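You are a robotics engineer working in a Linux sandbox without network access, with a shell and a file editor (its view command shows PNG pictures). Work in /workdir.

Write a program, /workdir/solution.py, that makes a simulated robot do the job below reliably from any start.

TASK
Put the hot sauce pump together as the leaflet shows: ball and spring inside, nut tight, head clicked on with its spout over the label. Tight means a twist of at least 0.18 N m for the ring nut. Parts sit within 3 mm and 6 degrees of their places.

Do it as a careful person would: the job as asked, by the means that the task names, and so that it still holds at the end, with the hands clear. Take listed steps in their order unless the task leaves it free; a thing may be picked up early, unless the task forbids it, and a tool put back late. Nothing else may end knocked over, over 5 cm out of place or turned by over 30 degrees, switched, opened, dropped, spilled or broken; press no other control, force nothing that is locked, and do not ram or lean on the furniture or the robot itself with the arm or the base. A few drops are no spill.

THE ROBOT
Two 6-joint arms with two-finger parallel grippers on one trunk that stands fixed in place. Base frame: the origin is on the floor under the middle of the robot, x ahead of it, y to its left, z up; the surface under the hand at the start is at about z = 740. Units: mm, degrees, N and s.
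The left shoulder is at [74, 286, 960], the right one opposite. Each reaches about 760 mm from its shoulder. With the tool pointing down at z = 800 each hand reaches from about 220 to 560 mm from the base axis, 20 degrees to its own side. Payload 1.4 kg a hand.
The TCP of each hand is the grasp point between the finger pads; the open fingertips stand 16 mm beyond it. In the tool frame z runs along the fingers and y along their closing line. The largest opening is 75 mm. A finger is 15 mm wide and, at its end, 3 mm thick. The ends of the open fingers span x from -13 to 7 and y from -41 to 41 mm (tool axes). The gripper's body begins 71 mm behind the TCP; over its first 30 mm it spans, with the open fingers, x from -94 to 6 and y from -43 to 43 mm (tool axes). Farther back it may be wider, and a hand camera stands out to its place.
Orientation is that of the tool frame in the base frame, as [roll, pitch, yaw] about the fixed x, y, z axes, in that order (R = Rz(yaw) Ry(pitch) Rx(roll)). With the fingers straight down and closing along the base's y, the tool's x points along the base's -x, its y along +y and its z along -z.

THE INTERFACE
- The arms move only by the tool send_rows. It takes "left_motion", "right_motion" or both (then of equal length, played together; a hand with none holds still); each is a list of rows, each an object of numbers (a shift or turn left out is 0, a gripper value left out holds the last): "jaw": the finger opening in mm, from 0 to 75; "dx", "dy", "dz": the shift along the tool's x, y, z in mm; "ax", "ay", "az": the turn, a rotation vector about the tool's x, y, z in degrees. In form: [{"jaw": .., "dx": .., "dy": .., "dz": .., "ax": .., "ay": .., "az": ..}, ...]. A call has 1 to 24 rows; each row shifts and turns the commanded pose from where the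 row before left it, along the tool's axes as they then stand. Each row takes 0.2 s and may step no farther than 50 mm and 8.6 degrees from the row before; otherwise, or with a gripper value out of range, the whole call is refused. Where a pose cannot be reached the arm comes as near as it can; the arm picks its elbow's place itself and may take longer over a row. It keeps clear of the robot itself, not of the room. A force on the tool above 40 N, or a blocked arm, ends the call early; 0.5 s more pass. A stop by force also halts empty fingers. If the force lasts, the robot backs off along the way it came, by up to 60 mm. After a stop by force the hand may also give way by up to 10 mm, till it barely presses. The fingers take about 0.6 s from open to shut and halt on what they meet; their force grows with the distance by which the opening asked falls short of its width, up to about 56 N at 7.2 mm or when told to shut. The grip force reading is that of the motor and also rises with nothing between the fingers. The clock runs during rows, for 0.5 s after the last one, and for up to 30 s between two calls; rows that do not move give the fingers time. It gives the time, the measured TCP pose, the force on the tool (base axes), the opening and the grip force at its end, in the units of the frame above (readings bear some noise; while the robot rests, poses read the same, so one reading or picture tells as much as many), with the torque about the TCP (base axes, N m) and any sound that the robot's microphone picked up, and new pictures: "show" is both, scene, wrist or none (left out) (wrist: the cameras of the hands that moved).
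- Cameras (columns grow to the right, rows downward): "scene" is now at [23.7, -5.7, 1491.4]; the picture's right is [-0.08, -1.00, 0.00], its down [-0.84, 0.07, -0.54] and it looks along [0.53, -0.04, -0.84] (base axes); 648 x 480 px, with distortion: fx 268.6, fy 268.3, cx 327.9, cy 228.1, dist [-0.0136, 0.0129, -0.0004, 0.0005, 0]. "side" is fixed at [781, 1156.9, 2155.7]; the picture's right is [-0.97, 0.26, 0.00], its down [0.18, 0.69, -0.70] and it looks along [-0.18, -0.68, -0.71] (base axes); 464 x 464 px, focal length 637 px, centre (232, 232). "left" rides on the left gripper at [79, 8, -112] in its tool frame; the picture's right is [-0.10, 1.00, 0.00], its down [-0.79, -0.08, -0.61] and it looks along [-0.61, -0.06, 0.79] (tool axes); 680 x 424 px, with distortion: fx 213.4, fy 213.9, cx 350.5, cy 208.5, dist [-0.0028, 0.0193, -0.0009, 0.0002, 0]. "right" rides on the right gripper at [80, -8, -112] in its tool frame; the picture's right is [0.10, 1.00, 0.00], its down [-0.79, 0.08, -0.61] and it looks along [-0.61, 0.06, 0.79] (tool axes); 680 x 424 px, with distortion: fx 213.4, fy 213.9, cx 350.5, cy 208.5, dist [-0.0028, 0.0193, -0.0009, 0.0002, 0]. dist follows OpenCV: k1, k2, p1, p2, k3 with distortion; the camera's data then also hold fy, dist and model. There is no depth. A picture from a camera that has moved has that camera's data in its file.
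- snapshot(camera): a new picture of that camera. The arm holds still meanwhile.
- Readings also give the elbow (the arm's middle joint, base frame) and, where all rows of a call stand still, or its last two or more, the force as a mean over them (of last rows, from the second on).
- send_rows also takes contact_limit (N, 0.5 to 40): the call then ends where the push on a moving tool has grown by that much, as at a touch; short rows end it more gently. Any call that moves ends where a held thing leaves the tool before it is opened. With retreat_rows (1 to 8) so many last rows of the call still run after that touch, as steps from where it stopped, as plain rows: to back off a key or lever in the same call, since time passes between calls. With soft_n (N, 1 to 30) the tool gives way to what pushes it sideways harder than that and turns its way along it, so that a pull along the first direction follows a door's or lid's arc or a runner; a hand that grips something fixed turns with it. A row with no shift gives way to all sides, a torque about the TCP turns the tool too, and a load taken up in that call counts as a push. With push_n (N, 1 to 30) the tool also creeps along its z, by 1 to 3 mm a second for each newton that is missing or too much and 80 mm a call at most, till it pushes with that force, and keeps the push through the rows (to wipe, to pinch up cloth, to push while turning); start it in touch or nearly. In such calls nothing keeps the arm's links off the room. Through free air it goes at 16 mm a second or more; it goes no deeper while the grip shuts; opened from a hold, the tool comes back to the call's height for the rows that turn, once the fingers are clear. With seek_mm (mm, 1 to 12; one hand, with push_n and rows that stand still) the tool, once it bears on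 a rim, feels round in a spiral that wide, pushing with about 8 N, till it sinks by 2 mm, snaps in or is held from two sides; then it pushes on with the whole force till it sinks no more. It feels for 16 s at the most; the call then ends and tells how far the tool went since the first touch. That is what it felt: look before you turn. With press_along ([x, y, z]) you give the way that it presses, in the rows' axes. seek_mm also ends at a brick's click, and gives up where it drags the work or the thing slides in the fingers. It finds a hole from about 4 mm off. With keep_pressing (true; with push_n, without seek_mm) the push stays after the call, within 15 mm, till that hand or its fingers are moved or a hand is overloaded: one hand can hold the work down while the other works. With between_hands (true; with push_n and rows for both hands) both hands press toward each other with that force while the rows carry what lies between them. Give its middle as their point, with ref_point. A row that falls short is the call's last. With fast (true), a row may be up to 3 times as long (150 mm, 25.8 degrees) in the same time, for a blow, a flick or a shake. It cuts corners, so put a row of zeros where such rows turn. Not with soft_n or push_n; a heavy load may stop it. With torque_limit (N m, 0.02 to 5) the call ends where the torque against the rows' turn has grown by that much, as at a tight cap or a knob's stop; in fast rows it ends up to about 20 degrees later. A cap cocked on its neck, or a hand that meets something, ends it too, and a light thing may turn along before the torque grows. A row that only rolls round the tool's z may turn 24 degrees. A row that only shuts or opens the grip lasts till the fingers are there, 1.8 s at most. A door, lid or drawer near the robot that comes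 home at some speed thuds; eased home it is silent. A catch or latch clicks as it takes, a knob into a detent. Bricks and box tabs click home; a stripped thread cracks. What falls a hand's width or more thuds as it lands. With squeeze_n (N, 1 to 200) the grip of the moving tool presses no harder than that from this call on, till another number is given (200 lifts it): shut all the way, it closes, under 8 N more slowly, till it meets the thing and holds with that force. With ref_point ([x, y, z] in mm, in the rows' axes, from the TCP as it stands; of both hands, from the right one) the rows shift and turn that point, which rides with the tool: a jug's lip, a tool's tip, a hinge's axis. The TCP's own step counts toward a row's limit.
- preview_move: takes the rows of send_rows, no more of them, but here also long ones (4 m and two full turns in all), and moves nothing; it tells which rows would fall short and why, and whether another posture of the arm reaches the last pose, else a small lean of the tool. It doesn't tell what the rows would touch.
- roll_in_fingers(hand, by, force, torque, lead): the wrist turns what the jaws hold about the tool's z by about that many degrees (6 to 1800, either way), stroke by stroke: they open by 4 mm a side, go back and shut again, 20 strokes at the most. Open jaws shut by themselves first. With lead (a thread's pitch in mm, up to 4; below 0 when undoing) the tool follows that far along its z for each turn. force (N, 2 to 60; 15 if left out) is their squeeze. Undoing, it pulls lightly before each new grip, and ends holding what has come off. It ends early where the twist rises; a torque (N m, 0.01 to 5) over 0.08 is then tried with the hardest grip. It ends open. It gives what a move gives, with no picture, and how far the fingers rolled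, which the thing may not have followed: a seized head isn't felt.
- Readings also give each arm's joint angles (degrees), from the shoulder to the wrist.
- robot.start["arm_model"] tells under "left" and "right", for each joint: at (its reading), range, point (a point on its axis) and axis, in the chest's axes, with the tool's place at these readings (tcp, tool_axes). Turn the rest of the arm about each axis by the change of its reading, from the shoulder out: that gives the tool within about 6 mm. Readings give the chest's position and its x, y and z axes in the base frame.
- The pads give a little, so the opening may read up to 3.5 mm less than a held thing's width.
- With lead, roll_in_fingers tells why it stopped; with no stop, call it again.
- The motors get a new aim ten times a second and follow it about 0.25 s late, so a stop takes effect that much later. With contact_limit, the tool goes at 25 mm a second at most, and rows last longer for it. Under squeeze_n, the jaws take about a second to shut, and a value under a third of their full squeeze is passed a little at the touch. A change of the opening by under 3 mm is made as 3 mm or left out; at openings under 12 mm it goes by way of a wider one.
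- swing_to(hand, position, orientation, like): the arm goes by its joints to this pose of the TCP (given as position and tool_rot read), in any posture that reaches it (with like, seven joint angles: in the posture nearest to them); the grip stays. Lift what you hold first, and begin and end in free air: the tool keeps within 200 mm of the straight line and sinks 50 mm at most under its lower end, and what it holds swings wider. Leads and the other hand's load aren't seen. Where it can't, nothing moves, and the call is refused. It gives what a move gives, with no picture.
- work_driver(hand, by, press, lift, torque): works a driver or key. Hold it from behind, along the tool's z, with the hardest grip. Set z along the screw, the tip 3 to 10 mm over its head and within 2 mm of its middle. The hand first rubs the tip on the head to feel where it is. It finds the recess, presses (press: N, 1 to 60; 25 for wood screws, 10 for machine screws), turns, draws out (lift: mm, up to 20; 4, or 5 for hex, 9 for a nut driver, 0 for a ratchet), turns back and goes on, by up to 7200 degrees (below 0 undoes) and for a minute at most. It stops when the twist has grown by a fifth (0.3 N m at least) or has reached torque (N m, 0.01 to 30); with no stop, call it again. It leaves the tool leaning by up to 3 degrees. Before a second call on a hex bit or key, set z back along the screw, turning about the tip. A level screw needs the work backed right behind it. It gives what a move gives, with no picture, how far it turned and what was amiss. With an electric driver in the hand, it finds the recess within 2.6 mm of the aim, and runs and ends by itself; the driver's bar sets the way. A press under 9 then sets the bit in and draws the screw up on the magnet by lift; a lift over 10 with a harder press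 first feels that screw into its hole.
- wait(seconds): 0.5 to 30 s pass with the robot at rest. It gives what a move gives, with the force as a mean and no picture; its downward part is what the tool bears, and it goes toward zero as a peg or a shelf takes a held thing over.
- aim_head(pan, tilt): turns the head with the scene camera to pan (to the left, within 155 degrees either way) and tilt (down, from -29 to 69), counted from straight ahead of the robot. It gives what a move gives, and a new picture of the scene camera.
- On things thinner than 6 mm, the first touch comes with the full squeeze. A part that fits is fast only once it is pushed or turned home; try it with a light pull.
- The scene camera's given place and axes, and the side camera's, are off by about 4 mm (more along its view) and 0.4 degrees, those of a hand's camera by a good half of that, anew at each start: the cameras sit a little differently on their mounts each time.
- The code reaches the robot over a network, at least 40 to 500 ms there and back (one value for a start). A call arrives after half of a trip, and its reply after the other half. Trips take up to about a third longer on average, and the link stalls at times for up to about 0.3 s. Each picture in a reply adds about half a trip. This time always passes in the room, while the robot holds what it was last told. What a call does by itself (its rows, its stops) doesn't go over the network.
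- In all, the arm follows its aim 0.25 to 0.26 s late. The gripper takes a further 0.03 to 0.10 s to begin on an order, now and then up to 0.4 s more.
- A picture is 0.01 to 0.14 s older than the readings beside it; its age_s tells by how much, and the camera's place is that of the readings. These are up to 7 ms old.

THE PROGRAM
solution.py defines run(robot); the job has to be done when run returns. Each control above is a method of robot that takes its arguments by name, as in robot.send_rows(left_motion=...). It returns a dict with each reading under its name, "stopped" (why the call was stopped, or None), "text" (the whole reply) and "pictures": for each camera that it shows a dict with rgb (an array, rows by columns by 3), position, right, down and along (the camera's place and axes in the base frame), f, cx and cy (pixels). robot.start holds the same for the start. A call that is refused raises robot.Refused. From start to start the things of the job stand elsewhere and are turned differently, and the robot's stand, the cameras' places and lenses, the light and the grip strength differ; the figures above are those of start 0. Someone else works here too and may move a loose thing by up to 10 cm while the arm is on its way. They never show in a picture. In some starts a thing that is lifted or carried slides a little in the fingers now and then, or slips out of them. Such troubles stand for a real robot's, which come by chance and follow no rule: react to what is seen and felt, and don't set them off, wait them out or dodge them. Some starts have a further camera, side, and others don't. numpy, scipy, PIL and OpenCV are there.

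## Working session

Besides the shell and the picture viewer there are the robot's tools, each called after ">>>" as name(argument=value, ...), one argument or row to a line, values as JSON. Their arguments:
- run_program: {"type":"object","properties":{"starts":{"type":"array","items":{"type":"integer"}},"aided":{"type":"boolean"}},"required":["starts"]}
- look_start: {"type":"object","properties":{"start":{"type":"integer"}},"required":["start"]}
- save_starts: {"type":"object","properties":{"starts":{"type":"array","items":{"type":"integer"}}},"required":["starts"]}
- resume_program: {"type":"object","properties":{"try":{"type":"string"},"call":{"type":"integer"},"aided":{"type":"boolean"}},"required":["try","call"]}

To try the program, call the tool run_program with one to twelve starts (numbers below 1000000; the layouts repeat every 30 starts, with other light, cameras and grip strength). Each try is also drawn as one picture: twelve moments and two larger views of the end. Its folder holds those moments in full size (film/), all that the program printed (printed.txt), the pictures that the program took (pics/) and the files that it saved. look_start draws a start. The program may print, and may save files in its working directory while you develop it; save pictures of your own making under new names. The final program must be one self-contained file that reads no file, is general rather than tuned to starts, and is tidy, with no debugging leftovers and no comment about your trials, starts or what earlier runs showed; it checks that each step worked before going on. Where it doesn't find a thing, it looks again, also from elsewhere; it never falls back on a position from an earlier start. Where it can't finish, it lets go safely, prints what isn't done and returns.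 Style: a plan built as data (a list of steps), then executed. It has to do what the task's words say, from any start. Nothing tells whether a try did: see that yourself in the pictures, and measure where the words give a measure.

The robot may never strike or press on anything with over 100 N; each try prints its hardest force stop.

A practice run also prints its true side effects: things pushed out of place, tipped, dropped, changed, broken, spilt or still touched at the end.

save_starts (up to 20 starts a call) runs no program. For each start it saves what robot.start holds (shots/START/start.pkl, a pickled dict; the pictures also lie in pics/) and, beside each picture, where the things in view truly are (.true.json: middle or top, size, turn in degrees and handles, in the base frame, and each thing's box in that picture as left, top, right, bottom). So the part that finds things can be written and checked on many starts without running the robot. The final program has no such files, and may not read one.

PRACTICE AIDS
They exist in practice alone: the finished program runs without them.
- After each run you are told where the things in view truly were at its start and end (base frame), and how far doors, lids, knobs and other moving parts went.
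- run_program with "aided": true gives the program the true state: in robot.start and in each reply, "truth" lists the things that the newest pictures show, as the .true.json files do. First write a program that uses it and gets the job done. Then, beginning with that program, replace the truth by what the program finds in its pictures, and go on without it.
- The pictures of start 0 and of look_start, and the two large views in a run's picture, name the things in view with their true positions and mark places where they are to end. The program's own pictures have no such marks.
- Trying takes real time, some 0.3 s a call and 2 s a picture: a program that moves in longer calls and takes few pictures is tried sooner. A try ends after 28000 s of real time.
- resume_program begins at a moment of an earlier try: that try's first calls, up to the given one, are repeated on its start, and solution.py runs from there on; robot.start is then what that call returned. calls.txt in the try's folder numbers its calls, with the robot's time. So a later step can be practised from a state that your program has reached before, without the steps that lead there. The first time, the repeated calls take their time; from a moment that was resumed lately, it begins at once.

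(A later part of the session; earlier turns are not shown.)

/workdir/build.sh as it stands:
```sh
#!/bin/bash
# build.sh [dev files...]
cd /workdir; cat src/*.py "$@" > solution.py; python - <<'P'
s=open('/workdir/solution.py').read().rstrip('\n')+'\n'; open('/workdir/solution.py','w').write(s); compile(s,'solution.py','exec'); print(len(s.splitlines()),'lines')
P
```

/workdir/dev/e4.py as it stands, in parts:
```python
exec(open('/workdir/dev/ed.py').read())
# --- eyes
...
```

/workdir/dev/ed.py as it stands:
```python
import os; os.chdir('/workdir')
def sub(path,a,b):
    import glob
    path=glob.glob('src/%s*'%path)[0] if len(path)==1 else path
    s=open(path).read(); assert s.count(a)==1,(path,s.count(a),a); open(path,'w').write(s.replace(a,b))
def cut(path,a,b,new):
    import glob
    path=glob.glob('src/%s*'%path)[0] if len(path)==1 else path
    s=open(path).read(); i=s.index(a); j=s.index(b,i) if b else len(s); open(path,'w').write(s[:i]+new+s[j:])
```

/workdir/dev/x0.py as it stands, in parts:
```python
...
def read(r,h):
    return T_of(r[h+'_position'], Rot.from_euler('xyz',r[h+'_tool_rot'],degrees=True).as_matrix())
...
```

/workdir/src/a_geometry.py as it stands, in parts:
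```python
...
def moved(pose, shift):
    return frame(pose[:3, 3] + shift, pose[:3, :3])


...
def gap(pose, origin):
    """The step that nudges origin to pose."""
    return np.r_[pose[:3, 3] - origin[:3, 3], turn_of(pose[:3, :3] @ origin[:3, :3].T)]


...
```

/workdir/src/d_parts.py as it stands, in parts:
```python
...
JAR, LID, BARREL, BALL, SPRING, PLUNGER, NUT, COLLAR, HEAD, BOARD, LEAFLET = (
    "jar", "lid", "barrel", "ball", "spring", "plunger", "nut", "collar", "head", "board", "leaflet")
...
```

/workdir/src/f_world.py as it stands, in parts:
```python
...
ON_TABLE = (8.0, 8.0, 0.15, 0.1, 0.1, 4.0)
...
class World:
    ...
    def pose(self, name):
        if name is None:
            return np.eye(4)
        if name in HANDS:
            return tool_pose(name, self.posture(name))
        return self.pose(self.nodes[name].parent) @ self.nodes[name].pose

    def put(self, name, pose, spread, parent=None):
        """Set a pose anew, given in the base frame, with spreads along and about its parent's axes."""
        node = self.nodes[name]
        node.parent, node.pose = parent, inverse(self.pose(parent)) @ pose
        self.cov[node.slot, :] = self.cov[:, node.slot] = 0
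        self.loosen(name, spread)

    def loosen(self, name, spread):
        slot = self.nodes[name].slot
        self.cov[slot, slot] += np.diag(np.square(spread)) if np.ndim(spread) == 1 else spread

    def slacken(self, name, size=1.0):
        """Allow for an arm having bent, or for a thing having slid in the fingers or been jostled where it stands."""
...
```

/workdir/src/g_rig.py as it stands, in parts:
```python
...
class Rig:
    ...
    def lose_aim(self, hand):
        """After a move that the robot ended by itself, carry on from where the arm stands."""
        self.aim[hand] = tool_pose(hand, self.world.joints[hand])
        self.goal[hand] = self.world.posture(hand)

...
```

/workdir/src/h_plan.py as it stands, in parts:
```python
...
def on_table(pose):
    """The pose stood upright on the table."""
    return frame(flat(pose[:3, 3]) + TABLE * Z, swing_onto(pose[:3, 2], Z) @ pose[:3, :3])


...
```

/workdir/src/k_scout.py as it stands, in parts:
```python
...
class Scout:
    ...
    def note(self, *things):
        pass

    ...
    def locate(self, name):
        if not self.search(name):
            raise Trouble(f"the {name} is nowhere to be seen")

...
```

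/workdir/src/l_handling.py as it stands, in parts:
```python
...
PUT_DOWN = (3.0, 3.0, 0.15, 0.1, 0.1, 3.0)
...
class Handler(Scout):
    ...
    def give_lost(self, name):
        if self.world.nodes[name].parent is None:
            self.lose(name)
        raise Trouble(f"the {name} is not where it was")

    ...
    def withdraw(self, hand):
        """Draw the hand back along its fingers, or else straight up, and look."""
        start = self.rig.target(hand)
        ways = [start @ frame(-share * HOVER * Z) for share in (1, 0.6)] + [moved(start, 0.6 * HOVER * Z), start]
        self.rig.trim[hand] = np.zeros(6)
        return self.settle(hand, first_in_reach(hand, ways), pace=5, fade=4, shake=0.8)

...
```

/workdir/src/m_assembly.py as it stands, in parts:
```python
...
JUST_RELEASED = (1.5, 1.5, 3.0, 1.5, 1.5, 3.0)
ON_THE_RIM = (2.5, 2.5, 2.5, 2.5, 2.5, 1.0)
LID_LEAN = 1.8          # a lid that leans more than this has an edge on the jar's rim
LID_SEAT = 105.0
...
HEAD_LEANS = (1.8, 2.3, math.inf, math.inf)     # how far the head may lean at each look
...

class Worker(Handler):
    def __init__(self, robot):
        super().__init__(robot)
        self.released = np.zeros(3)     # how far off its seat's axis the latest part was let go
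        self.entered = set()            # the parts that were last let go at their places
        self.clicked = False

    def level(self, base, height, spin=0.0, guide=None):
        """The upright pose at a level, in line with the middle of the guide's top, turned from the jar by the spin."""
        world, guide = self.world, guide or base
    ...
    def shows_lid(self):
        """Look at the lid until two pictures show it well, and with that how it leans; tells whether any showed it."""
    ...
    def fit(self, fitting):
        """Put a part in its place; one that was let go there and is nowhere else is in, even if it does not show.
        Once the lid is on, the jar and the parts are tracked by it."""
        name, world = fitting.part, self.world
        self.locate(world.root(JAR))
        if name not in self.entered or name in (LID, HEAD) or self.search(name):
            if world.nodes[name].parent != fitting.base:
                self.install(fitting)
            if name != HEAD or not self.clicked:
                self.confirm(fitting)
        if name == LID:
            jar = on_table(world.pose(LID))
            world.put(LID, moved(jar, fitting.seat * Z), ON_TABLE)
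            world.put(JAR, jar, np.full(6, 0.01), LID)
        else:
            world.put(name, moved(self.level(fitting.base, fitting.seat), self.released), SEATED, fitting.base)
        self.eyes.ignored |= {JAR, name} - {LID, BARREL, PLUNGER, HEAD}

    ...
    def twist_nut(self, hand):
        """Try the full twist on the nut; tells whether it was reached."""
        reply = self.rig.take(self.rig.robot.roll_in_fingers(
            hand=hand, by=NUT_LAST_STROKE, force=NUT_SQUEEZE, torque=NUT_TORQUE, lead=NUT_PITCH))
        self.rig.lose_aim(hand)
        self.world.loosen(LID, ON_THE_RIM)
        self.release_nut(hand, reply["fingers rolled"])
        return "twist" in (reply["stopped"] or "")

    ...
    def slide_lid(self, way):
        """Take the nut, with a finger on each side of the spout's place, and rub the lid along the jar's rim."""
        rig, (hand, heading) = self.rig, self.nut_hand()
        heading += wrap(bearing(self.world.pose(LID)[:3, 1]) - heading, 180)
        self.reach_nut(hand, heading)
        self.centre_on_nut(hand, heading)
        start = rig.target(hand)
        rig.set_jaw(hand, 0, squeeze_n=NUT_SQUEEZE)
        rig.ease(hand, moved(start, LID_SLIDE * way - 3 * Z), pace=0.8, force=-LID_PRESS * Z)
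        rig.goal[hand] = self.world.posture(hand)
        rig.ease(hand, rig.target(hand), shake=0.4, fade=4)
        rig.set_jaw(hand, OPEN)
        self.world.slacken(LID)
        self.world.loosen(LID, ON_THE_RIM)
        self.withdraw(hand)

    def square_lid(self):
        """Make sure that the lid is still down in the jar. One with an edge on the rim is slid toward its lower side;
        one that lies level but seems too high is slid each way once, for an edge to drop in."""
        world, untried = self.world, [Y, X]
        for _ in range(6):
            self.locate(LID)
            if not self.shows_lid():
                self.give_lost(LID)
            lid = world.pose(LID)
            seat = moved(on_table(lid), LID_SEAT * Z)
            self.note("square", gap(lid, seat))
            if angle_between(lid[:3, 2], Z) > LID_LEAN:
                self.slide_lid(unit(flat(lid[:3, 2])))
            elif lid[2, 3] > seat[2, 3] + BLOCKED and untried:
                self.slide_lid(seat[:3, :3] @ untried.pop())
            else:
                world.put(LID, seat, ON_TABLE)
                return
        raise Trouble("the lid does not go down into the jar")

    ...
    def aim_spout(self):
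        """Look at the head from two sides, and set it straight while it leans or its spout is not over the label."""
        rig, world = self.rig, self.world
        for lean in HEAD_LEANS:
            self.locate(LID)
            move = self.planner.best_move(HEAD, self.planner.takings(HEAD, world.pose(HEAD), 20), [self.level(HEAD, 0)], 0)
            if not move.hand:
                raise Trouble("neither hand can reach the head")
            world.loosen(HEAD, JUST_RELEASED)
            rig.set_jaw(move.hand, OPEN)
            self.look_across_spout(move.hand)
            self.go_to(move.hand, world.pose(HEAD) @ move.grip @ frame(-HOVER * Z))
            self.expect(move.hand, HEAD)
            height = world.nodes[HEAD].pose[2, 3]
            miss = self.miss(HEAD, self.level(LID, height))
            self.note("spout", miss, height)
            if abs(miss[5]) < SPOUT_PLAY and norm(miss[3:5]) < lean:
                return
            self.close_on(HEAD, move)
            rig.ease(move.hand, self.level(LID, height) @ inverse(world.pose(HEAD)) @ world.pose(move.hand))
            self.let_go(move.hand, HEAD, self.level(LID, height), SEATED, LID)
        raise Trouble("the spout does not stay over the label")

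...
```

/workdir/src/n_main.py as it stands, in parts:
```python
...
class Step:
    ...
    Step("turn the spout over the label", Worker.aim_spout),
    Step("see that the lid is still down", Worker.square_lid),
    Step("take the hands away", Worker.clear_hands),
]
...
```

```bash
cd /workdir && cat src/k_scout.py src/l_handling.py; cat dev/rep.sh; cat dev/x6.py; cat dev/d1.py
```

```text
# --------------------------------------------------------------------------- going round and searching

# Heading toward the middle, reach, height, tilt and roll of the tool for a first look over the table.
SURVEY = ((-25, 300, 1000, 2, 0), (-12, 430, 1000, 14, 15), (20, 440, 1000, 15, -10),
          (22, 260, 1000, -2, 0), (45, 420, 1000, 12, -35), (55, 330, 980, 0, 35))
OUTLOOKS = [(heading, reach, height, np.interp(reach, (300, 540), (0, 35)), roll) for heading, reach, height, roll in
            itertools.product(range(-45, 76, 15), range(220, 541, 80), (905, 990), (-55, 0, 55))]
NEARBY = 170.0
SURE_FIT = 0.56
GOOD_RATING = 0.62
LEAST_RATING = 0.52


def outlook(hand, heading, reach, height, tilt, roll):
    m = MIRROR[hand]
    place = flat(SHOULDER[hand]) + reach * toward(m * heading) + height * Z
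    return posture_for(hand, frame(place, pointing(m * heading, tilt) @ turn(m * roll * Z)))


class Scout:
    def __init__(self, robot):
        self.world = World()
        self.rig = Rig(robot, self.world)
        self.eyes = Eyes(self.rig, self.world)
        self.planner = Planner(self.world)
        self.finder = Finder(self.world)
        self.last_seen = {}

    def note(self, *things):
        pass

    def travel(self, hand, posture, **options):
        rig = self.rig
        if room_in_joints(posture) < -2:
            raise Trouble(f"the {hand} arm cannot reach that far")
        rig.trim[hand] = np.zeros(6)
        rig.play(hand, self.planner.route(hand, rig.goal[hand], posture, rig.width(hand)), **options)

    def is_parked(self, hand):
        return np.abs(self.rig.goal[hand] - PARKED).max() < 5

    def park(self, hand):
        if not self.is_parked(hand):
            self.travel(hand, PARKED)
            self.rig.anchor(hand)

    def go_to(self, hand, pose):
        """Make way for a hand, take it to a pose and look from there."""
        self.park(other_hand(hand))
        self.travel(hand, posture_for(hand, pose))
        self.rig.anchor(hand)
        return self.settle(hand, pose, fade=8)

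    def settle(self, hand, pose, **options):
        """Ease to a pose in free air and look from there."""
        self.rig.ease(hand, pose, show="wrist", **options)
        self.rig.learn_sag(hand)
        return self.eyes.study(hand)

    def tour(self, stops):
        """A picture from each of these hands and postures."""
        shots = []
        for hand, posture in sorted(stops, key=lambda stop: (stop[0], stop[1][0])):
            self.park(other_hand(hand))
            if self.rig.width(hand) < OPEN - 3:
                self.rig.set_jaw(hand, OPEN)
            self.travel(hand, posture, show="wrist")
            self.eyes.study(hand)
            shots.append(Shot(hand, self.world.joints[hand], self.eyes.view))
        return shots

    def visible(self, hand, tool, points):
        """Which of the points a hand's camera would show from a tool pose."""
        world = self.world
        camera = tool @ world.nodes[camera_of(hand)].pose
        seen = self.eyes.open_view[hand].shows(carry(inverse(camera), points))
        for name in world.known():
            back = inverse(tool @ world.nodes[name].pose if name == world.held_by(hand) else world.pose(name))
            seen[seen] = KINDS[name].shape.depth(carry(back, camera[:3, 3]), carry(back, points[seen])) < 0.5
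        return seen

    def best_outlooks(self, points, count):
        """Hands and postures that between them see the points from close by and from several sides."""
        world, obstacles, stops, sight = self.world, self.planner.obstacles(), [], []
        for hand in HANDS:
            postures = np.array([outlook(hand, *entry) for entry in OUTLOOKS])
            postures = postures[room_in_joints(postures) > 5]
            for posture in postures[self.planner.clearance(hand, postures, hand_spheres(OPEN), obstacles) > 28]:
                tool = tool_pose(hand, posture)
                distances = np.linalg.norm(points - carry(tool, world.nodes[camera_of(hand)].pose[:3, 3]), axis=1)
                stops.append((hand, posture))
                sight.append(self.visible(hand, tool, points) * np.minimum(230 / distances, 1) ** 2)
        chosen, sight, wanted = [], np.array(sight), np.ones(len(points))
        places = np.array([tool_pose(*stop)[:3, 3] for stop in stops])
        for _ in range(count):
            best = (sight @ wanted).argmax()
            chosen.append(stops[best])
            wanted = wanted * (1 - 0.7 * sight[best])
            sight[np.linalg.norm(places - places[best], axis=1) < 70] *= 0.1
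        return chosen

    def lose(self, name):
        """Note that a thing, with all that it carries, is not where it was thought to be."""
        world = self.world
        self.last_seen[name] = place = world.pose(name)[:3, 3]
        if name == world.root(JAR):
            top = max(world.pose(part)[2, 3] + KINDS[part].height for part in world.known() if world.root(part) == name)
            self.planner.shunned[name] = (Shape([Round(195, TABLE, top)]), frame(flat(place)), math.inf)
        world.forget(name)

    def doubt(self, name):
        """Note that a thing could not be taken where it seemed to be."""
        if self.world.nodes[name].parent is None:
            self.finder.misses[name].append(self.world.pose(name))
            self.lose(name)

    def search(self, name):
        """Unless a thing is known, look for it: round its last place, then all over the table. Tells if it is known."""
        world, shots = self.world, []
        likely = self.last_seen.get(name, world.pose(BOARD)[:3, 3] if BOARD in world.known() else None)
        for middle, radius, count, least in ((likely, NEARBY, 5, GOOD_RATING), (TABLE * Z, math.inf, 14, LEAST_RATING)):
            if name not in world.known() and middle is not None:
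                cells = GROUND[:170:10, ::10].reshape(-1, 3) + 20 * Z
                cells = cells[np.linalg.norm((cells - middle)[:, :2], axis=1) < 0.7 * radius]
                shots += self.tour(self.best_outlooks(cells, count)) if len(cells) else []
                self.identify(name, shots, middle, radius, least)
        return name in world.known()

    def locate(self, name):
        if not self.search(name):
            raise Trouble(f"the {name} is nowhere to be seen")

    def locate_all(self):
        """Find whatever is missing, so that nothing gets put on it or pushed into it."""
        for name, kind in KINDS.items():
            if kind.pinch:
                self.locate(name)

    def identify(self, name, shots, middle=TABLE * Z, radius=math.inf, least=LEAST_RATING):
        """Find a thing in the pictures; where they leave a doubt, closer ones are added to them."""
        found = self.finder.candidates(name, shots, middle, radius)
        self.note("found", name, found)
        rivals = [other for other in found if other.rating() > found[0].rating() - 0.12][:3]
        if found and (found[0].score < SURE_FIT or any(distinct(name, found[0].pose, other.pose) for other in rivals)):
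            places = np.array([carry(other.pose, KINDS[name].height / 2 * Z) for other in rivals])
            shots += self.tour(self.best_outlooks(places, 4))
            found = self.finder.candidates(name, shots, middle, radius)
            self.note("found", name, found)
        if found:
            best = found[0] if found[0].score > SURE_FIT else self.finder.reconsidered(name, found[:3], shots)
            self.note("best", name, best)
            if best.rating() > least:
                self.finder.accept(name, best, shots)
                self.planner.shunned.pop(name, None)
                if name == self.world.root(JAR):
                    self.find_label(shots)

    def find_label(self, shots):
        """Turn the jar's frame so that the label is on its -y side."""
        world, vote = self.world, self.finder.label_vote(shots)
        if abs(vote) < 0.1:
            sides = carry(world.pose(JAR), [(0, -85, 65), (0, 85, 65)])
            vote = self.finder.label_vote(shots + self.tour(self.best_outlooks(sides, 4)))
        self.note("label vote", vote)
        if vote < 0:
            node = world.nodes[world.root(JAR)]
            node.pose = node.pose @ frame(axes=turn(180 * Z))

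    def survey(self):
        rig = self.rig
        for hand in HANDS:
            rig.anchor(hand)
            rig.play(hand, spaced(hand, [rig.goal[hand], np.r_[PARKED[0], RAISED[1:]]]))
            self.park(hand)
        shots = self.tour([(hand, outlook(hand, *entry)) for hand in HANDS for entry in SURVEY])
        for name in KINDS:
            if name == LEAFLET:
                for guess in self.finder.guesses(name, shots, TABLE * Z, math.inf)[:1]:
                    self.world.put(name, guess.pose, ON_TABLE)
            elif name not in self.world.known():
                self.identify(name, shots)
        self.world.table = self.finder.table_corners(shots)
        self.note("table", self.world.table.tolist())
        self.locate_all()


# --------------------------------------------------------------------------- taking, carrying and putting down

IN_HAND = (0.8, 0.25, 0.8, 0.6, 1.5, 1.0)
PUT_DOWN = (3.0, 3.0, 0.15, 0.1, 0.1, 3.0)
DRAGGED = (15.0, 15.0, 0.15, 0.1, 0.1, 6.0)
PICK_TOLERANCE = (1.8, 2.5, 1.6)
JAR_FRICTION = 6.0
LOW_VIEW = 33.0         # with the tool leaning more than this, its camera sees things nearly edge on


def first_in_reach(hand, poses):
    return next((pose for pose in poses if room_in_joints(posture_for(hand, pose)) > 0), poses[-1])


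def raised(hand, pose):
    return first_in_reach(hand, [moved(pose, rise * Z) for rise in (80, 65, 50, 30, 0)])


class Handler(Scout):
    def __init__(self, robot):
        super().__init__(robot)
        self.pinch = dict.fromkeys(HANDS)

    def expect(self, hand, name):
        """Make sure that the latest picture, or one from close by, shows a thing where it should be."""
        start = self.rig.target(hand)
        others = [start @ frame((12, 0, -10)), raised(hand, start @ frame((0, 10, -15)))]
        while self.eyes.scores.get(name, 0) <= GOOD_FIT:
            if not others:
                self.give_lost(name)
            self.settle(hand, others.pop(0), fade=6)

    def give_lost(self, name):
        if self.world.nodes[name].parent is None:
            self.lose(name)
        raise Trouble(f"the {name} is not where it was")

    def holds(self, hand):
        pinch = self.pinch[hand]
        return pinch is not None and max(pinch.width - 5, 0.4 * pinch.width) < self.rig.width(hand) < pinch.width + 3.5

    def close_on(self, name, move):
        """Bring the open fingers round a thing, watching it, and shut them."""
        hand, rig, world = move.hand, self.rig, self.world

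        def tool(back=0.0):
            return world.pose(name) @ move.grip @ frame(-back * Z)

        self.planner.failed.append((hand, tool()))
        rig.set_jaw(hand, wide_opening(move.pinch))
        self.go_to(hand, raised(hand, tool(HOVER)) if lean_of(tool()) > LOW_VIEW else tool(HOVER))
        self.expect(hand, name)
        for back in (HOVER, HOVER / 2):
            if norm(gap(rig.target(hand), tool(back))[:3]) > 15:
                if self.settle(hand, tool(back), fade=10).get(name, 1) < GLIMPSE:
                    self.expect(hand, name)
                    self.settle(hand, tool(back), fade=10)
        for attempt in range(6):
            scores = self.settle(hand, tool(), shake=0.9)
            miss = carry(inverse(world.pose(hand)), tool()[:3, 3])
            self.note("pick miss", miss)
            if scores.get(name, 1) < GLIMPSE:
                self.give_lost(name)
            off = (np.abs(miss) / PICK_TOLERANCE).max() / (1 + 0.15 * attempt + (name == JAR))
            if off < 1:
                break
        if off > 2:
            raise Trouble(f"the fingers do not get round the {name}")
        self.pinch[hand] = move.pinch
        rig.set_jaw(hand, 0, squeeze_n=move.pinch.squeeze)
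        rig.hold(hand, 2)
        self.note("grip", rig.width(hand), rig.reply[hand + "_grip_force"])
        if not self.holds(hand):
            self.doubt(name)
            raise Trouble(f"the fingers did not close on the {name}")
        self.planner.failed.pop()

    def pick(self, name, move):
        hand, world = move.hand, self.world
        self.close_on(name, move)
        pose, tool = world.pose(name), world.pose(hand)
        off_middle = carry(inverse(tool) @ pose, move.pinch.point())[1]
        world.put(name, moved(pose, -off_middle * tool[:3, 1]), IN_HAND, hand)
        self.lift(hand, name)

    def lift(self, hand, name):
        """Raise the held thing straight up, until it is clear of all that it was in or on."""
        world, foot = self.world, self.world.pose(name)[:3, 3]
        tops = [world.pose(other)[2, 3] + KINDS[other].height for other in world.standing()
                if norm(flat(world.pose(other)[:3, 3] - foot)) < 20]
        rise = max([LIFT] + [top + 15 - foot[2] for top in tops])
        poses = [moved(self.rig.target(hand), share * rise * Z) for share in np.linspace(1, 0, 11)]
        self.settle(hand, first_in_reach(hand, poses), pace=4, fade=6)
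        self.check_hold(hand, name)

    def check_hold(self, hand, name):
        if not self.holds(hand):
            raise Trouble(f"the {name} slipped out of the fingers")

    def shows_held(self, hand, name):
        """Tell whether the latest picture shows how the held thing sits in the fingers."""
        for slack in (0.0, 1.5):
            strict = self.world.cov.copy()
            self.world.slacken(name, slack)
            self.eyes.track(hand, name, closely=True)
            if self.eyes.scores.get(name, 0) > GOOD_FIT or name == BALL:
                return True
            self.world.cov = strict
        return False

    def inspect(self, hand, name, tool, looks):
        """Look at the held thing from places near a tool pose, and so many times at the jar; tells whether that was seen."""
        rim, held_seen, jar_seen = carry(self.world.pose(JAR), RIM), False, 0

        def jar_hidden(pose):
            return 60 * max(0.45 - self.visible(hand, pose, rim).mean(), 0)

        for vantage in self.planner.vantages(hand, name, tool, jar_hidden):
            jar_seen += self.go_to(hand, vantage).get(self.world.root(JAR), 0) > GOOD_FIT
            self.check_hold(hand, name)
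            held_seen = held_seen or self.shows_held(hand, name)
            if held_seen and jar_seen >= looks:
                break
        if not held_seen:
            raise Trouble(f"the {name} has slid in the fingers")
        return jar_seen > 0

    def tool_for(self, name, goal):
        """The tool pose that brings the held thing to the goal."""
        return goal @ inverse(self.world.nodes[name].pose)

    def miss(self, name, goal):
        return gap(self.world.pose(name), goal)

    def withdraw(self, hand):
        """Draw the hand back along its fingers, or else straight up, and look."""
        start = self.rig.target(hand)
        ways = [start @ frame(-share * HOVER * Z) for share in (1, 0.6)] + [moved(start, 0.6 * HOVER * Z), start]
        self.rig.trim[hand] = np.zeros(6)
        return self.settle(hand, first_in_reach(hand, ways), pace=5, fade=4, shake=0.8)

    def let_go(self, hand, name, pose, spread, parent=None):
        """Open the fingers, draw back, and tell whether the thing is seen at this pose."""
        opening = wide_opening(self.pinch[hand])
        self.rig.set_jaw(hand, min(self.pinch[hand].width + 8, opening))
        self.rig.set_jaw(hand, opening)
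        self.pinch[hand] = None
        self.world.put(name, pose, spread, parent)
        return self.withdraw(hand).get(name, 0) > GOOD_FIT

    def set_down(self, hand, name, goal):
        def above(height):
            return moved(goal, height * Z)

        self.go_to(hand, self.tool_for(name, above(LIFT - 5)))
        self.check_hold(hand, name)
        self.eyes.track(hand, name, closely=True)
        self.settle(hand, self.tool_for(name, above(7)), fade=10)
        depth = 0.5
        for _ in range(2):
            self.rig.ease(hand, self.tool_for(name, above(-depth)), pace=2, shake=0.7, fade=6, show="wrist")
            self.eyes.study(hand)
            self.note("set down", self.miss(name, goal))
            if self.miss(name, goal)[2] < 2:
                break
            depth += self.miss(name, goal)[2]
        if not self.let_go(hand, name, at_rest(name, moved(goal, flat(self.miss(name, goal)))), PUT_DOWN):
            self.expect(hand, name)

    def relay(self, name, hands, **options):
        """Stand a thing at a free place near these hands."""
        move = self.planner.relay(name, hands, **options)
        if not move.hand:
            move = self.planner.daring().relay(name, hands, **options)
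        if not move.hand:
            self.doubt(name)
            raise Trouble(f"neither hand can move the {name}")
        self.note("relay", name, move.hand, move.cost, move.goal()[:2, 3], angle_between(move.grip[:3, 2], -Z))
        self.pick(name, move)
        self.set_down(move.hand, name, move.goal())

    def drag_jar(self, end):
        """Slide the jar toward a place, as far as one grip on its wall takes it."""
        rig, world, move = self.rig, self.world, self.planner.best_drag(end)
        if not move.hand:
            raise Trouble("neither hand can reach the jar")
        hand = move.hand
        self.note("drag", hand, move.cost, move.grip[:3, 3], angle_between(move.grip[:3, 2], -Z), move.goal()[:2, 3])
        self.close_on(JAR, move)
        start, grip = world.pose(hand), inverse(world.pose(hand)) @ world.pose(JAR)
        way = flat(move.goal()[:3, 3] - world.pose(JAR)[:3, 3])
        count, lag = math.ceil(norm(way) / 45), np.zeros(3)
        for step in range(1, count + 2):
            pose = moved(start, min(step / count, 1) * way)
            try:
                rig.ease(hand, pose, pace=5, shake=0.6, fade=2, force=JAR_FRICTION * unit(way) + 0.2 * lag)
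            except Trouble:
                rig.anchor(hand)
                break
            behind = gap(pose, world.pose(hand))[:3]
            self.note("dragged", gap(pose, world.pose(hand)), lag, rig.reply[hand + "_wrist_force"])
            lag = np.clip(lag + behind, (-90, -90, -10), (90, 90, 10))
            if (step == count and norm(behind) < 15) or norm(behind) > 45 or norm(lag) > 80 or not self.holds(hand):
                break
        world.put(JAR, on_table(world.pose(hand) @ grip), DRAGGED)
        rig.goal[hand] = world.posture(hand)
        rig.ease(hand, rig.target(hand), fade=8)
        if not self.let_go(hand, JAR, on_table(world.pose(hand) @ grip), DRAGGED):
            self.expect(hand, JAR)

    def fetch_jar(self):
        """Bring the jar to where an arm can stand over it; parts in its way are stood aside first."""
        for _ in range(12):
            self.locate_all()
            stops, blocking = self.planner.jar_path()
            self.note("jar path", np.array(stops)[:, :2].tolist(), blocking)
            ahead = [stop for stop in stops if norm(stop - self.world.pose(JAR)[:3, 3]) > 20]
            if not ahead:
                return
            if blocking:
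                self.relay(blocking[0], HANDS, reserved=self.planner.lane(stops))
            else:
                self.drag_jar(ahead[0])
        raise Trouble("the jar does not come within reach")

    def put_back(self, hand, name):
        """Try to stand what a hand holds at a free place; tells whether it is out of the hand and known."""
        for _ in range(2):
            if self.world.held_by(hand) and self.holds(hand):
                try:
                    self.rig.anchor(hand)
                    self.lift(hand, name)
                    self.set_down(hand, name, self.planner.resting_place(hand, name))
                    return True
                except Trouble as trouble:
                    print(f"putting the {name} back: {trouble}")
        return False

    def recover(self):
        """After trouble: put down what is still held, and take the hands out of the way."""
        for hand in HANDS:
            self.rig.hold(hand)
            if not self.put_back(hand, self.world.held_by(hand)) and not self.is_parked(hand):
                if self.world.held_by(hand):
                    self.lose(self.world.held_by(hand))
                if self.pinch[hand]:
                    self.rig.set_jaw(hand, max(wide_opening(self.pinch[hand]), self.rig.width(hand) + 8))
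                self.pinch[hand] = None
                self.withdraw(hand)
                self.rig.anchor(hand)
cd /workdir; date; for d in runs/$1_*; do echo "#### $d"; grep -E "TROUBLE|EXC|s\] spout|confirm lid|slipped|Not done" $d/out.txt | sed -E 's/; the commanded pose is now the measured one//; s/([0-9]\.[0-9][0-9])[0-9]+/\1/g' | cut -c1-190 | uniq -c | head -${N:-24}; tail -13 $d/out.txt | grep -E "head \[|ball \[" | paste -sd' '; done
def tl(w,tag): print('>>>>',tag,tt(LID,JAR)); sys.stdout.flush()
def unseat(w,dx,dy,dyaw):
    rig,W=w.rig,w.world; hand,heading=w.nut_hand(); heading+=wrap(bearing(W.pose(LID)[:3,1])-heading,180)
    w.reach_nut(hand,heading); w.centre_on_nut(hand,heading); s=rig.target(hand); A=W.pose(LID)[:3,:3]
    rig.set_jaw(hand,0,squeeze_n=45)
    rig.ease(hand,moved(s,17*Z),pace=2,shake=.4,fade=4)
    rig.ease(hand,nudged(s,np.r_[A@(dx,dy,17),0,0,dyaw]),pace=2,shake=.6,fade=6)
    rig.ease(hand,nudged(s,np.r_[A@(dx,dy,8),0,0,dyaw]),pace=2,shake=.4,fade=4)
    rig.set_jaw(hand,OPEN); W.loosen(LID,ON_THE_RIM); w.centre_on_nut(hand,heading); w.withdraw(hand)
CASES=[(0,0,4),(7,0,0),(3,-4,3),(0,0,-5),(-4,1,-2)]
def run(robot):
    robot=begin(robot); Dev.keep=False
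    try:
        w=restore(robot,CK)
        for c in CASES:
            if any(c): unseat(w,*c)
            tl(w,'unseated %s'%(c,)); carry_out(w,Step('square',Worker.square_lid)); tl(w,'result')
    except Exception: traceback.print_exc(file=sys.stdout)
_sl=Worker.slide_lid
def _sl2(self,way):
    tl(self,'before slide %s'%(self.world.pose(LID)[:3,:3].T@way)); _sl(self,way); tl(self,'after slide')
Worker.slide_lid=_sl2
_run=run
def run(robot):
    robot=begin(robot)
    try: _run(robot)
    except Exception: traceback.print_exc(file=sys.stdout)
```

```bash
cd /workdir && python - <<'P'
exec(open('/workdir/dev/ed.py').read())
sub('m','''        self.rig.lose_aim(hand)
        self.world.loosen(LID, ON_THE_RIM)
''','''        self.rig.lose_aim(hand)
''')
sub('m','''        self.world.slacken(LID)
        self.world.loosen(LID, ON_THE_RIM)
        self.withdraw(hand)
''','''        self.world.slacken(LID)
        self.withdraw(hand)
''')
sub('m','''        world, untried = self.world, [Y, X]
        for _ in range(6):
            self.locate(LID)
            if not self.shows_lid():
                self.give_lost(LID)
            lid = world.pose(LID)
            seat = moved(on_table(lid), LID_SEAT * Z)
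            self.note("square", gap(lid, seat))
''','''        world, untried = self.world, [Y, X]
        for _ in range(6):
            self.locate(LID)
            world.put(LID, seat_under(world.pose(LID)), PUT_DOWN)
            if not self.shows_lid():
                self.give_lost(LID)
            lid = world.pose(LID)
            seat = seat_under(lid)
            self.note("square", gap(lid, seat))
''')
sub('m','''                world.put(LID, seat, ON_TABLE)
                return
''','''                world.put(LID, seat, JUST_SEEN)
                return
''')
sub('m','''ON_THE_RIM = (2.5''','''JUST_SEEN = (2.0, 2.0, 0.15, 0.1, 0.1, 0.7)
ON_THE_RIM = (2.5''')
sub('m','''class Worker(Handler):
''','''def seat_under(lid):
    return moved(on_table(lid), LID_SEAT * Z)


class Worker(Handler):
''')
sub('m','''            jar = on_table(world.pose(LID))
            world.put(LID, moved(jar, fitting.seat * Z), ON_TABLE)
            world.put(JAR, jar, np.full(6, 0.01), LID)
''','''            world.put(LID, seat_under(world.pose(LID)), ON_TABLE)
            world.put(JAR, on_table(world.pose(LID)), np.full(6, 0.01), LID)
''')
sub('m','''        for lean in HEAD_LEANS:
            self.locate(LID)
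''','''        for lean in HEAD_LEANS:
            self.square_lid()
''')
sub('n','''    Step("see that the lid is still down", Worker.square_lid),
''','')
P
grep -n "def on_table" -A6 src/*.py; ./build.sh dev/hook.py dev/hook2.py dev/d1.py
```

```text
src/h_plan.py:70:def on_table(pose):
src/h_plan.py-71-    """The pose stood upright on the table."""
src/h_plan.py-72-    return frame(flat(pose[:3, 3]) + TABLE * Z, swing_onto(pose[:3, 2], Z) @ pose[:3, :3])
src/h_plan.py-73-
src/h_plan.py-74-
src/h_plan.py-75-def at_rest(name, pose):
src/h_plan.py-76-    """The pose in which a thing ends when it is let go on the table."""
2858 lines
```

>>> run_program(
  starts=[3007,4001,4006,4013,4016,4024],
  aided=true,
)

```text
start 3007: the program ran to its end; ended at 1697 s after 538 calls; force stops 0; side effects: none; picture: runs/058_start3007/film.png
truly, at the start (base frame, mm): steel sauce jar middle [633.0, -53.0, 796.0], turned -175.0 degrees; pump lid middle [704.0, 198.0, 755.0], turned 98.0 degrees; pump barrel middle [406.0, -117.0, 792.0], turned -60.0 degrees; valve ball middle [433.0, -51.0, 747.0], turned -170.0 degrees; pump spring middle [520.0, -505.0, 760.0], turned -70.0 degrees; pump plunger middle [448.0, -349.0, 780.0], turned -141.0 degrees; portion collar middle [453.0, 198.0, 747.0], turned -36.0 degrees; ring nut middle [652.0, -505.0, 750.0], turned 9.0 degrees; spout head middle [544.0, 154.0, 754.0], turned 17.0 degrees; drying board middle [488.0, -212.0, 762.0], turned -92.0 degrees
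truly, at the end (base frame, mm): steel sauce jar middle [320.0, 34.0, 796.0], turned 175.0 degrees; pump lid middle [319.0, 34.0, 860.0], turned -5.0 degrees; pump barrel middle [318.0, 34.0, 826.0], turned -41.0 degrees; pump spring middle [317.0, 34.0, 825.0], turned -18.0 degrees; pump plunger middle [318.0, 34.0, 885.0], turned -126.0 degrees; portion collar middle [319.0, 34.0, 889.0], turned -63.0 degrees; ring nut middle [319.0, 34.0, 871.0], turned 73.0 degrees; spout head middle [322.0, 76.0, 928.0], turned 175.0 degrees; drying board middle [488.0, -212.0, 762.0], turned -92.0 degrees

start 4001: the program ran to its end; ended at 1538 s after 452 calls; force stops 0; side effects: none; picture: runs/058_start4001/film.png
truly, at the start (base frame, mm): steel sauce jar middle [489.0, -141.0, 796.0], turned 17.0 degrees; pump lid middle [500.0, 65.0, 755.0], turned -112.0 degrees; pump barrel middle [362.0, -37.0, 792.0], turned -54.0 degrees; valve ball middle [392.0, -359.0, 747.0], turned 151.0 degrees; pump spring middle [629.0, -304.0, 774.0], turned -40.0 degrees; pump plunger middle [606.0, -146.0, 780.0], turned 77.0 degrees; portion collar middle [348.0, -167.0, 747.0], turned -157.0 degrees; ring nut middle [396.0, -519.0, 750.0], turned 1.0 degrees; spout head middle [443.0, 233.0, 754.0], turned 76.0 degrees; drying board middle [576.0, -344.0, 762.0], turned -71.0 degrees
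truly, at the end (base frame, mm): steel sauce jar middle [315.0, -39.0, 796.0], turned 19.0 degrees; pump lid middle [314.0, -39.0, 860.0], turned -161.0 degrees; pump plunger middle [315.0, -39.0, 885.0], turned 106.0 degrees; portion collar middle [314.0, -39.0, 889.0], turned -111.0 degrees; ring nut middle [314.0, -39.0, 871.0], turned 76.0 degrees; spout head middle [329.0, -79.0, 926.0], turned 20.0 degrees; red tape gun middle [329.0, 759.0, 769.0], turned 10.0 degrees; drying board middle [575.0, -343.0, 762.0], turned -70.0 degrees

start 4006: the program ran to its end; ended at 2254 s after 709 calls; force stops 2, the hardest at 40 N; side effects: none; picture: runs/058_start4006/film.png
truly, at the start (base frame, mm): steel sauce jar middle [545.0, -61.0, 796.0], turned -127.0 degrees; pump lid middle [251.0, 128.0, 755.0], turned -169.0 degrees; pump barrel middle [387.0, -275.0, 806.0], turned -151.0 degrees; valve ball middle [533.0, -462.0, 747.0], turned 128.0 degrees; pump spring middle [361.0, -153.0, 751.0], turned -131.0 degrees; pump plunger middle [474.0, -411.0, 780.0], turned 27.0 degrees; portion collar middle [378.0, -101.0, 747.0], turned 77.0 degrees; ring nut middle [601.0, -218.0, 750.0], turned 152.0 degrees; spout head middle [498.0, 198.0, 754.0], turned 86.0 degrees; drying board middle [395.0, -268.0, 762.0], turned -62.0 degrees
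truly, at the end (base frame, mm): steel sauce jar middle [308.0, 46.0, 796.0], turned -127.0 degrees; pump lid middle [307.0, 46.0, 860.0], turned -127.0 degrees; pump barrel middle [307.0, 47.0, 826.0], turned -81.0 degrees; pump spring middle [308.0, 45.0, 825.0], turned 131.0 degrees; pump plunger middle [306.0, 47.0, 886.0], turned 96.0 degrees; portion collar middle [306.0, 47.0, 889.0], turned 132.0 degrees; ring nut middle [307.0, 46.0, 872.0], turned -136.0 degrees; spout head middle [272.0, 74.0, 925.0], turned -128.0 degrees; drying board middle [395.0, -268.0, 762.0], turned -62.0 degrees

start 4013: the program ran to its end; ended at 1240 s after 379 calls; force stops 0; side effects: none; picture: runs/058_start4013/film.png
truly, at the start (base frame, mm): steel sauce jar middle [521.0, -1.0, 796.0], turned -112.0 degrees; pump lid middle [263.0, 218.0, 755.0], turned -87.0 degrees; pump barrel middle [331.0, -229.0, 792.0], turned 14.0 degrees; valve ball middle [429.0, -120.0, 761.0], turned 50.0 degrees; pump spring middle [593.0, -168.0, 760.0], turned -71.0 degrees; pump plunger middle [474.0, -194.0, 794.0], turned 96.0 degrees; portion collar middle [377.0, -14.0, 747.0], turned -49.0 degrees; ring nut middle [408.0, -408.0, 750.0], turned -29.0 degrees; spout head middle [485.0, 220.0, 754.0], turned 173.0 degrees; drying board middle [479.0, -189.0, 762.0], turned -99.0 degrees
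truly, at the end (base frame, mm): steel sauce jar middle [320.0, 38.0, 796.0], turned -113.0 degrees; pump lid middle [320.0, 38.0, 860.0], turned -113.0 degrees; pump barrel middle [320.0, 38.0, 826.0], turned 46.0 degrees; pump spring middle [319.0, 38.0, 825.0], turned -24.0 degrees; pump plunger middle [320.0, 38.0, 885.0], turned 133.0 degrees; portion collar middle [320.0, 38.0, 889.0], turned -121.0 degrees; ring nut middle [320.0, 38.0, 871.0], turned 31.0 degrees; spout head middle [281.0, 55.0, 925.0], turned -114.0 degrees

start 4016: the program ran to its end; ended at 1443 s after 460 calls; force stops 0; side effects: none; picture: runs/058_start4016/film.png
truly, at the start (base frame, mm): steel sauce jar middle [585.0, 15.0, 796.0], turned 70.0 degrees; pump lid middle [317.0, 107.0, 755.0], turned -114.0 degrees; pump barrel middle [480.0, -458.0, 792.0], turned 15.0 degrees; valve ball middle [598.0, -215.0, 747.0], turned -10.0 degrees; pump spring middle [585.0, -257.0, 760.0], turned -161.0 degrees; pump plunger middle [432.0, -271.0, 794.0], turned 0.0 degrees; portion collar middle [319.0, -116.0, 747.0], turned 41.0 degrees; ring nut middle [244.0, -314.0, 750.0], turned 157.0 degrees; spout head middle [449.0, 302.0, 754.0], turned 36.0 degrees; drying board middle [463.0, -261.0, 762.0], turned -86.0 degrees
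truly, at the end (base frame, mm): steel sauce jar middle [332.0, 54.0, 796.0], turned 72.0 degrees; pump lid middle [332.0, 54.0, 860.0], turned -109.0 degrees; portion collar middle [332.0, 53.0, 889.0], turned 51.0 degrees; ring nut middle [332.0, 54.0, 871.0], turned -41.0 degrees; spout head middle [372.0, 40.0, 926.0], turned 71.0 degrees; drying board middle [463.0, -261.0, 762.0], turned -86.0 degrees

start 4024: the program ran to its end; ended at 1337 s after 407 calls; force stops 0; side effects: none; picture: runs/058_start4024/film.png
truly, at the start (base frame, mm): steel sauce jar middle [346.0, -123.0, 796.0], turned 90.0 degrees; pump lid middle [429.0, 75.0, 755.0], turned -80.0 degrees; pump barrel middle [603.0, 16.0, 792.0], turned 9.0 degrees; valve ball middle [354.0, -239.0, 747.0], turned 27.0 degrees; pump spring middle [592.0, -144.0, 760.0], turned 52.0 degrees; pump plunger middle [399.0, -29.0, 780.0], turned 169.0 degrees; portion collar middle [506.0, -52.0, 747.0], turned -179.0 degrees; ring nut middle [423.0, -511.0, 750.0], turned 74.0 degrees; spout head middle [583.0, 296.0, 754.0], turned 8.0 degrees; drying board middle [470.0, -280.0, 762.0], turned -90.0 degrees; red tape gun middle [329.0, 809.0, 769.0], turned 10.0 degrees
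truly, at the end (base frame, mm): steel sauce jar middle [346.0, -123.0, 796.0], turned 90.0 degrees; pump lid middle [346.0, -124.0, 860.0], turned -90.0 degrees; pump barrel middle [346.0, -123.0, 826.0], turned -73.0 degrees; pump spring middle [345.0, -124.0, 825.0], turned 64.0 degrees; pump plunger middle [346.0, -123.0, 885.0], turned 120.0 degrees; portion collar middle [346.0, -123.0, 889.0], turned 128.0 degrees; ring nut middle [346.0, -124.0, 871.0], turned 117.0 degrees; spout head middle [388.0, -124.0, 926.0], turned 89.0 degrees; drying board middle [470.0, -280.0, 762.0], turned -90.0 degrees
```

```bash
cd /workdir && N=30 bash dev/rep.sh 058; for d in runs/058_*; do echo "## $d"; grep -E "s\] square" $d/out.txt | sed -E 's/([0-9]\.[0-9])[0-9]+/\1/g' | cut -c1-150; done
```

```text
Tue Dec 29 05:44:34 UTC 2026
#### runs/058_start3007
      1   [195 605s] confirm lid True 0.65 [-5.3  -1.66  1.07 -0.2   0.13  0.39]
      1   [508 1617s] spout [ 2.12 -0.27  0.    2.33 -0.69  0.58] 66.74
      1   [536 1690s] spout [ 1.09 -0.78 -0.    2.2  -0.62  0.34] 66.44
     | head [322, 76] z[911, 944] yaw175.0 tilt2      | ball [322, 34] z[782, 804] yaw-128.0 tilt33 cpu 0
#### runs/058_start4001
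      1   !! TROUBLE the collar is not where it was @ give_lost < expect < close_on < pick < relay
      1   !! TROUBLE the right arm stopped: stopped in row 11 (right hand): the held thing left the tool @ play < ease < settle < lift < pick
      1   [143 488s] confirm lid True 0.62 [ 1.19 -0.17  2.49 -0.37  0.14 -0.05]
      1   [450 1532s] spout [ 1.18 -0.29 -0.   -0.02  0.41  0.62] 66.64
     | head [329, -79] z[911, 941] yaw20.0 tilt1      | ball [316, -40] z[785, 801] yaw-150.0 tilt6 cpu 0
#### runs/058_start4006
      1   [137 428s] confirm lid True 0.74 [ 1.08  0.84  0.73  0.24  0.3  -0.29]
      1   !! TROUBLE the spring is not where it was @ give_lost < expect < close_on < pick < install
      2   !! TROUBLE the head does not go in @ insert < install < fit < carry_out < carry_out
      1   [655 2118s] spout [ 3.08 -1.57  0.01 -1.82 -0.1   0.75] 66.93
      1   [681 2184s] spout [ 1.64 -0.24  0.   -2.39 -0.77  0.21] 66.59
      1   [707 2249s] spout [ 1.04  0.41  0.   -2.39 -0.82 -0.96] 67.08
     | head [272, 74] z[907, 942] yaw-128.0 tilt3      | ball [307, 44] z[785, 801] yaw-159.0 tilt4 cpu 0
#### runs/058_start4013
      1   [95 314s] confirm lid True 0.58 [ 0.22  0.59  0.98 -0.13  0.4   0.66]
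      1   [377 1234s] spout [ 1.45  0.05 -0.    0.17 -0.78 -0.88] 67.31
     | head [281, 55] z[909, 942] yaw-114.0 tilt2      | ball [319, 38] z[785, 801] yaw116.0 tilt12 cpu 0
#### runs/058_start4016
      1   !! TROUBLE the left arm stopped: stopped in row 9 (left hand): the held thing left the tool @ play < ease < settle < lift < pick
      1   [123 386s] confirm lid True 0.73 [ 0.32 -0.91  1.75  0.14  0.44  0.03]
      1   !! TROUBLE the fingers did not close on the ball @ close_on < pick < install < fit
      1   [458 1438s] spout [ 0.75  0.06 -0.   -0.81  0.41 -0.28] 67.40
     | head [372, 40] z[912, 941] yaw71.0 tilt0      | ball [331, 52] z[781, 805] yaw-74.0 tilt118 cpu 0
#### runs/058_start4024
      1   [60 218s] confirm lid True 0.56 [-1.42  0.34  2.82 -0.24  0.4  -0.25]
      1   !! TROUBLE the nut is not where it was @ give_lost < expect < close_on < pick < install
      1   [405 1332s] spout [ 0.1   0.37 -0.    0.73  0.49 -0.84] 67.63
     | head [388, -124] z[911, 941] yaw89.0 tilt1      | ball [346, -122] z[785, 801] yaw-179.0 tilt8 cpu 0
## runs/058_start3007
  [444 1417s] square [ 0.    0.   -0.4  0.0  0.1  0.  ]
  [501 1601s] square [ 0.    0.   -0.0 -0.1  0.1 -0.  ]
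  [529 1676s] square [ 0.    0.    0.2 -0.3 -0.2   0.  ]
## runs/058_start4001
  [360 1227s] square [ 0.    0.    0.4 -0.3   0.5  0.  ]
  [443 1516s] square [ 0.    0.   -0.3  0.2  0.0  0.  ]
## runs/058_start4006
  [369 1162s] square [0.   0.   0.3 0.2 0.3 0.  ]
  [646 2096s] square [ 0.    0.    1.2 -0.1  0.1  0.  ]
  [672 2162s] square [ 0.    0.    0.2 -0.4  0.0 -0.  ]
  [698 2227s] square [ 0.    0.   -0.1 -0.4  0.3 -0.  ]
## runs/058_start4013
  [309 1028s] square [ 0.    0.    1.1 -0.1  0.1 -0.  ]
  [370 1218s] square [ 0.    0.   -1.0 -0.5 -0.1  0.  ]
## runs/058_start4016
  [399 1263s] square [0.   0.   0.5 0.2 0.8 0.  ]
  [451 1424s] square [0.   0.   0.0 0.2 0.6 0.  ]
## runs/058_start4024
  [304 1024s] square [ 0.    0.    1.0 -0.1   0.0  0.  ]
  [395 1307s] square [ 0.    0.    0.9 -0.1  0.2  0.  ]
```

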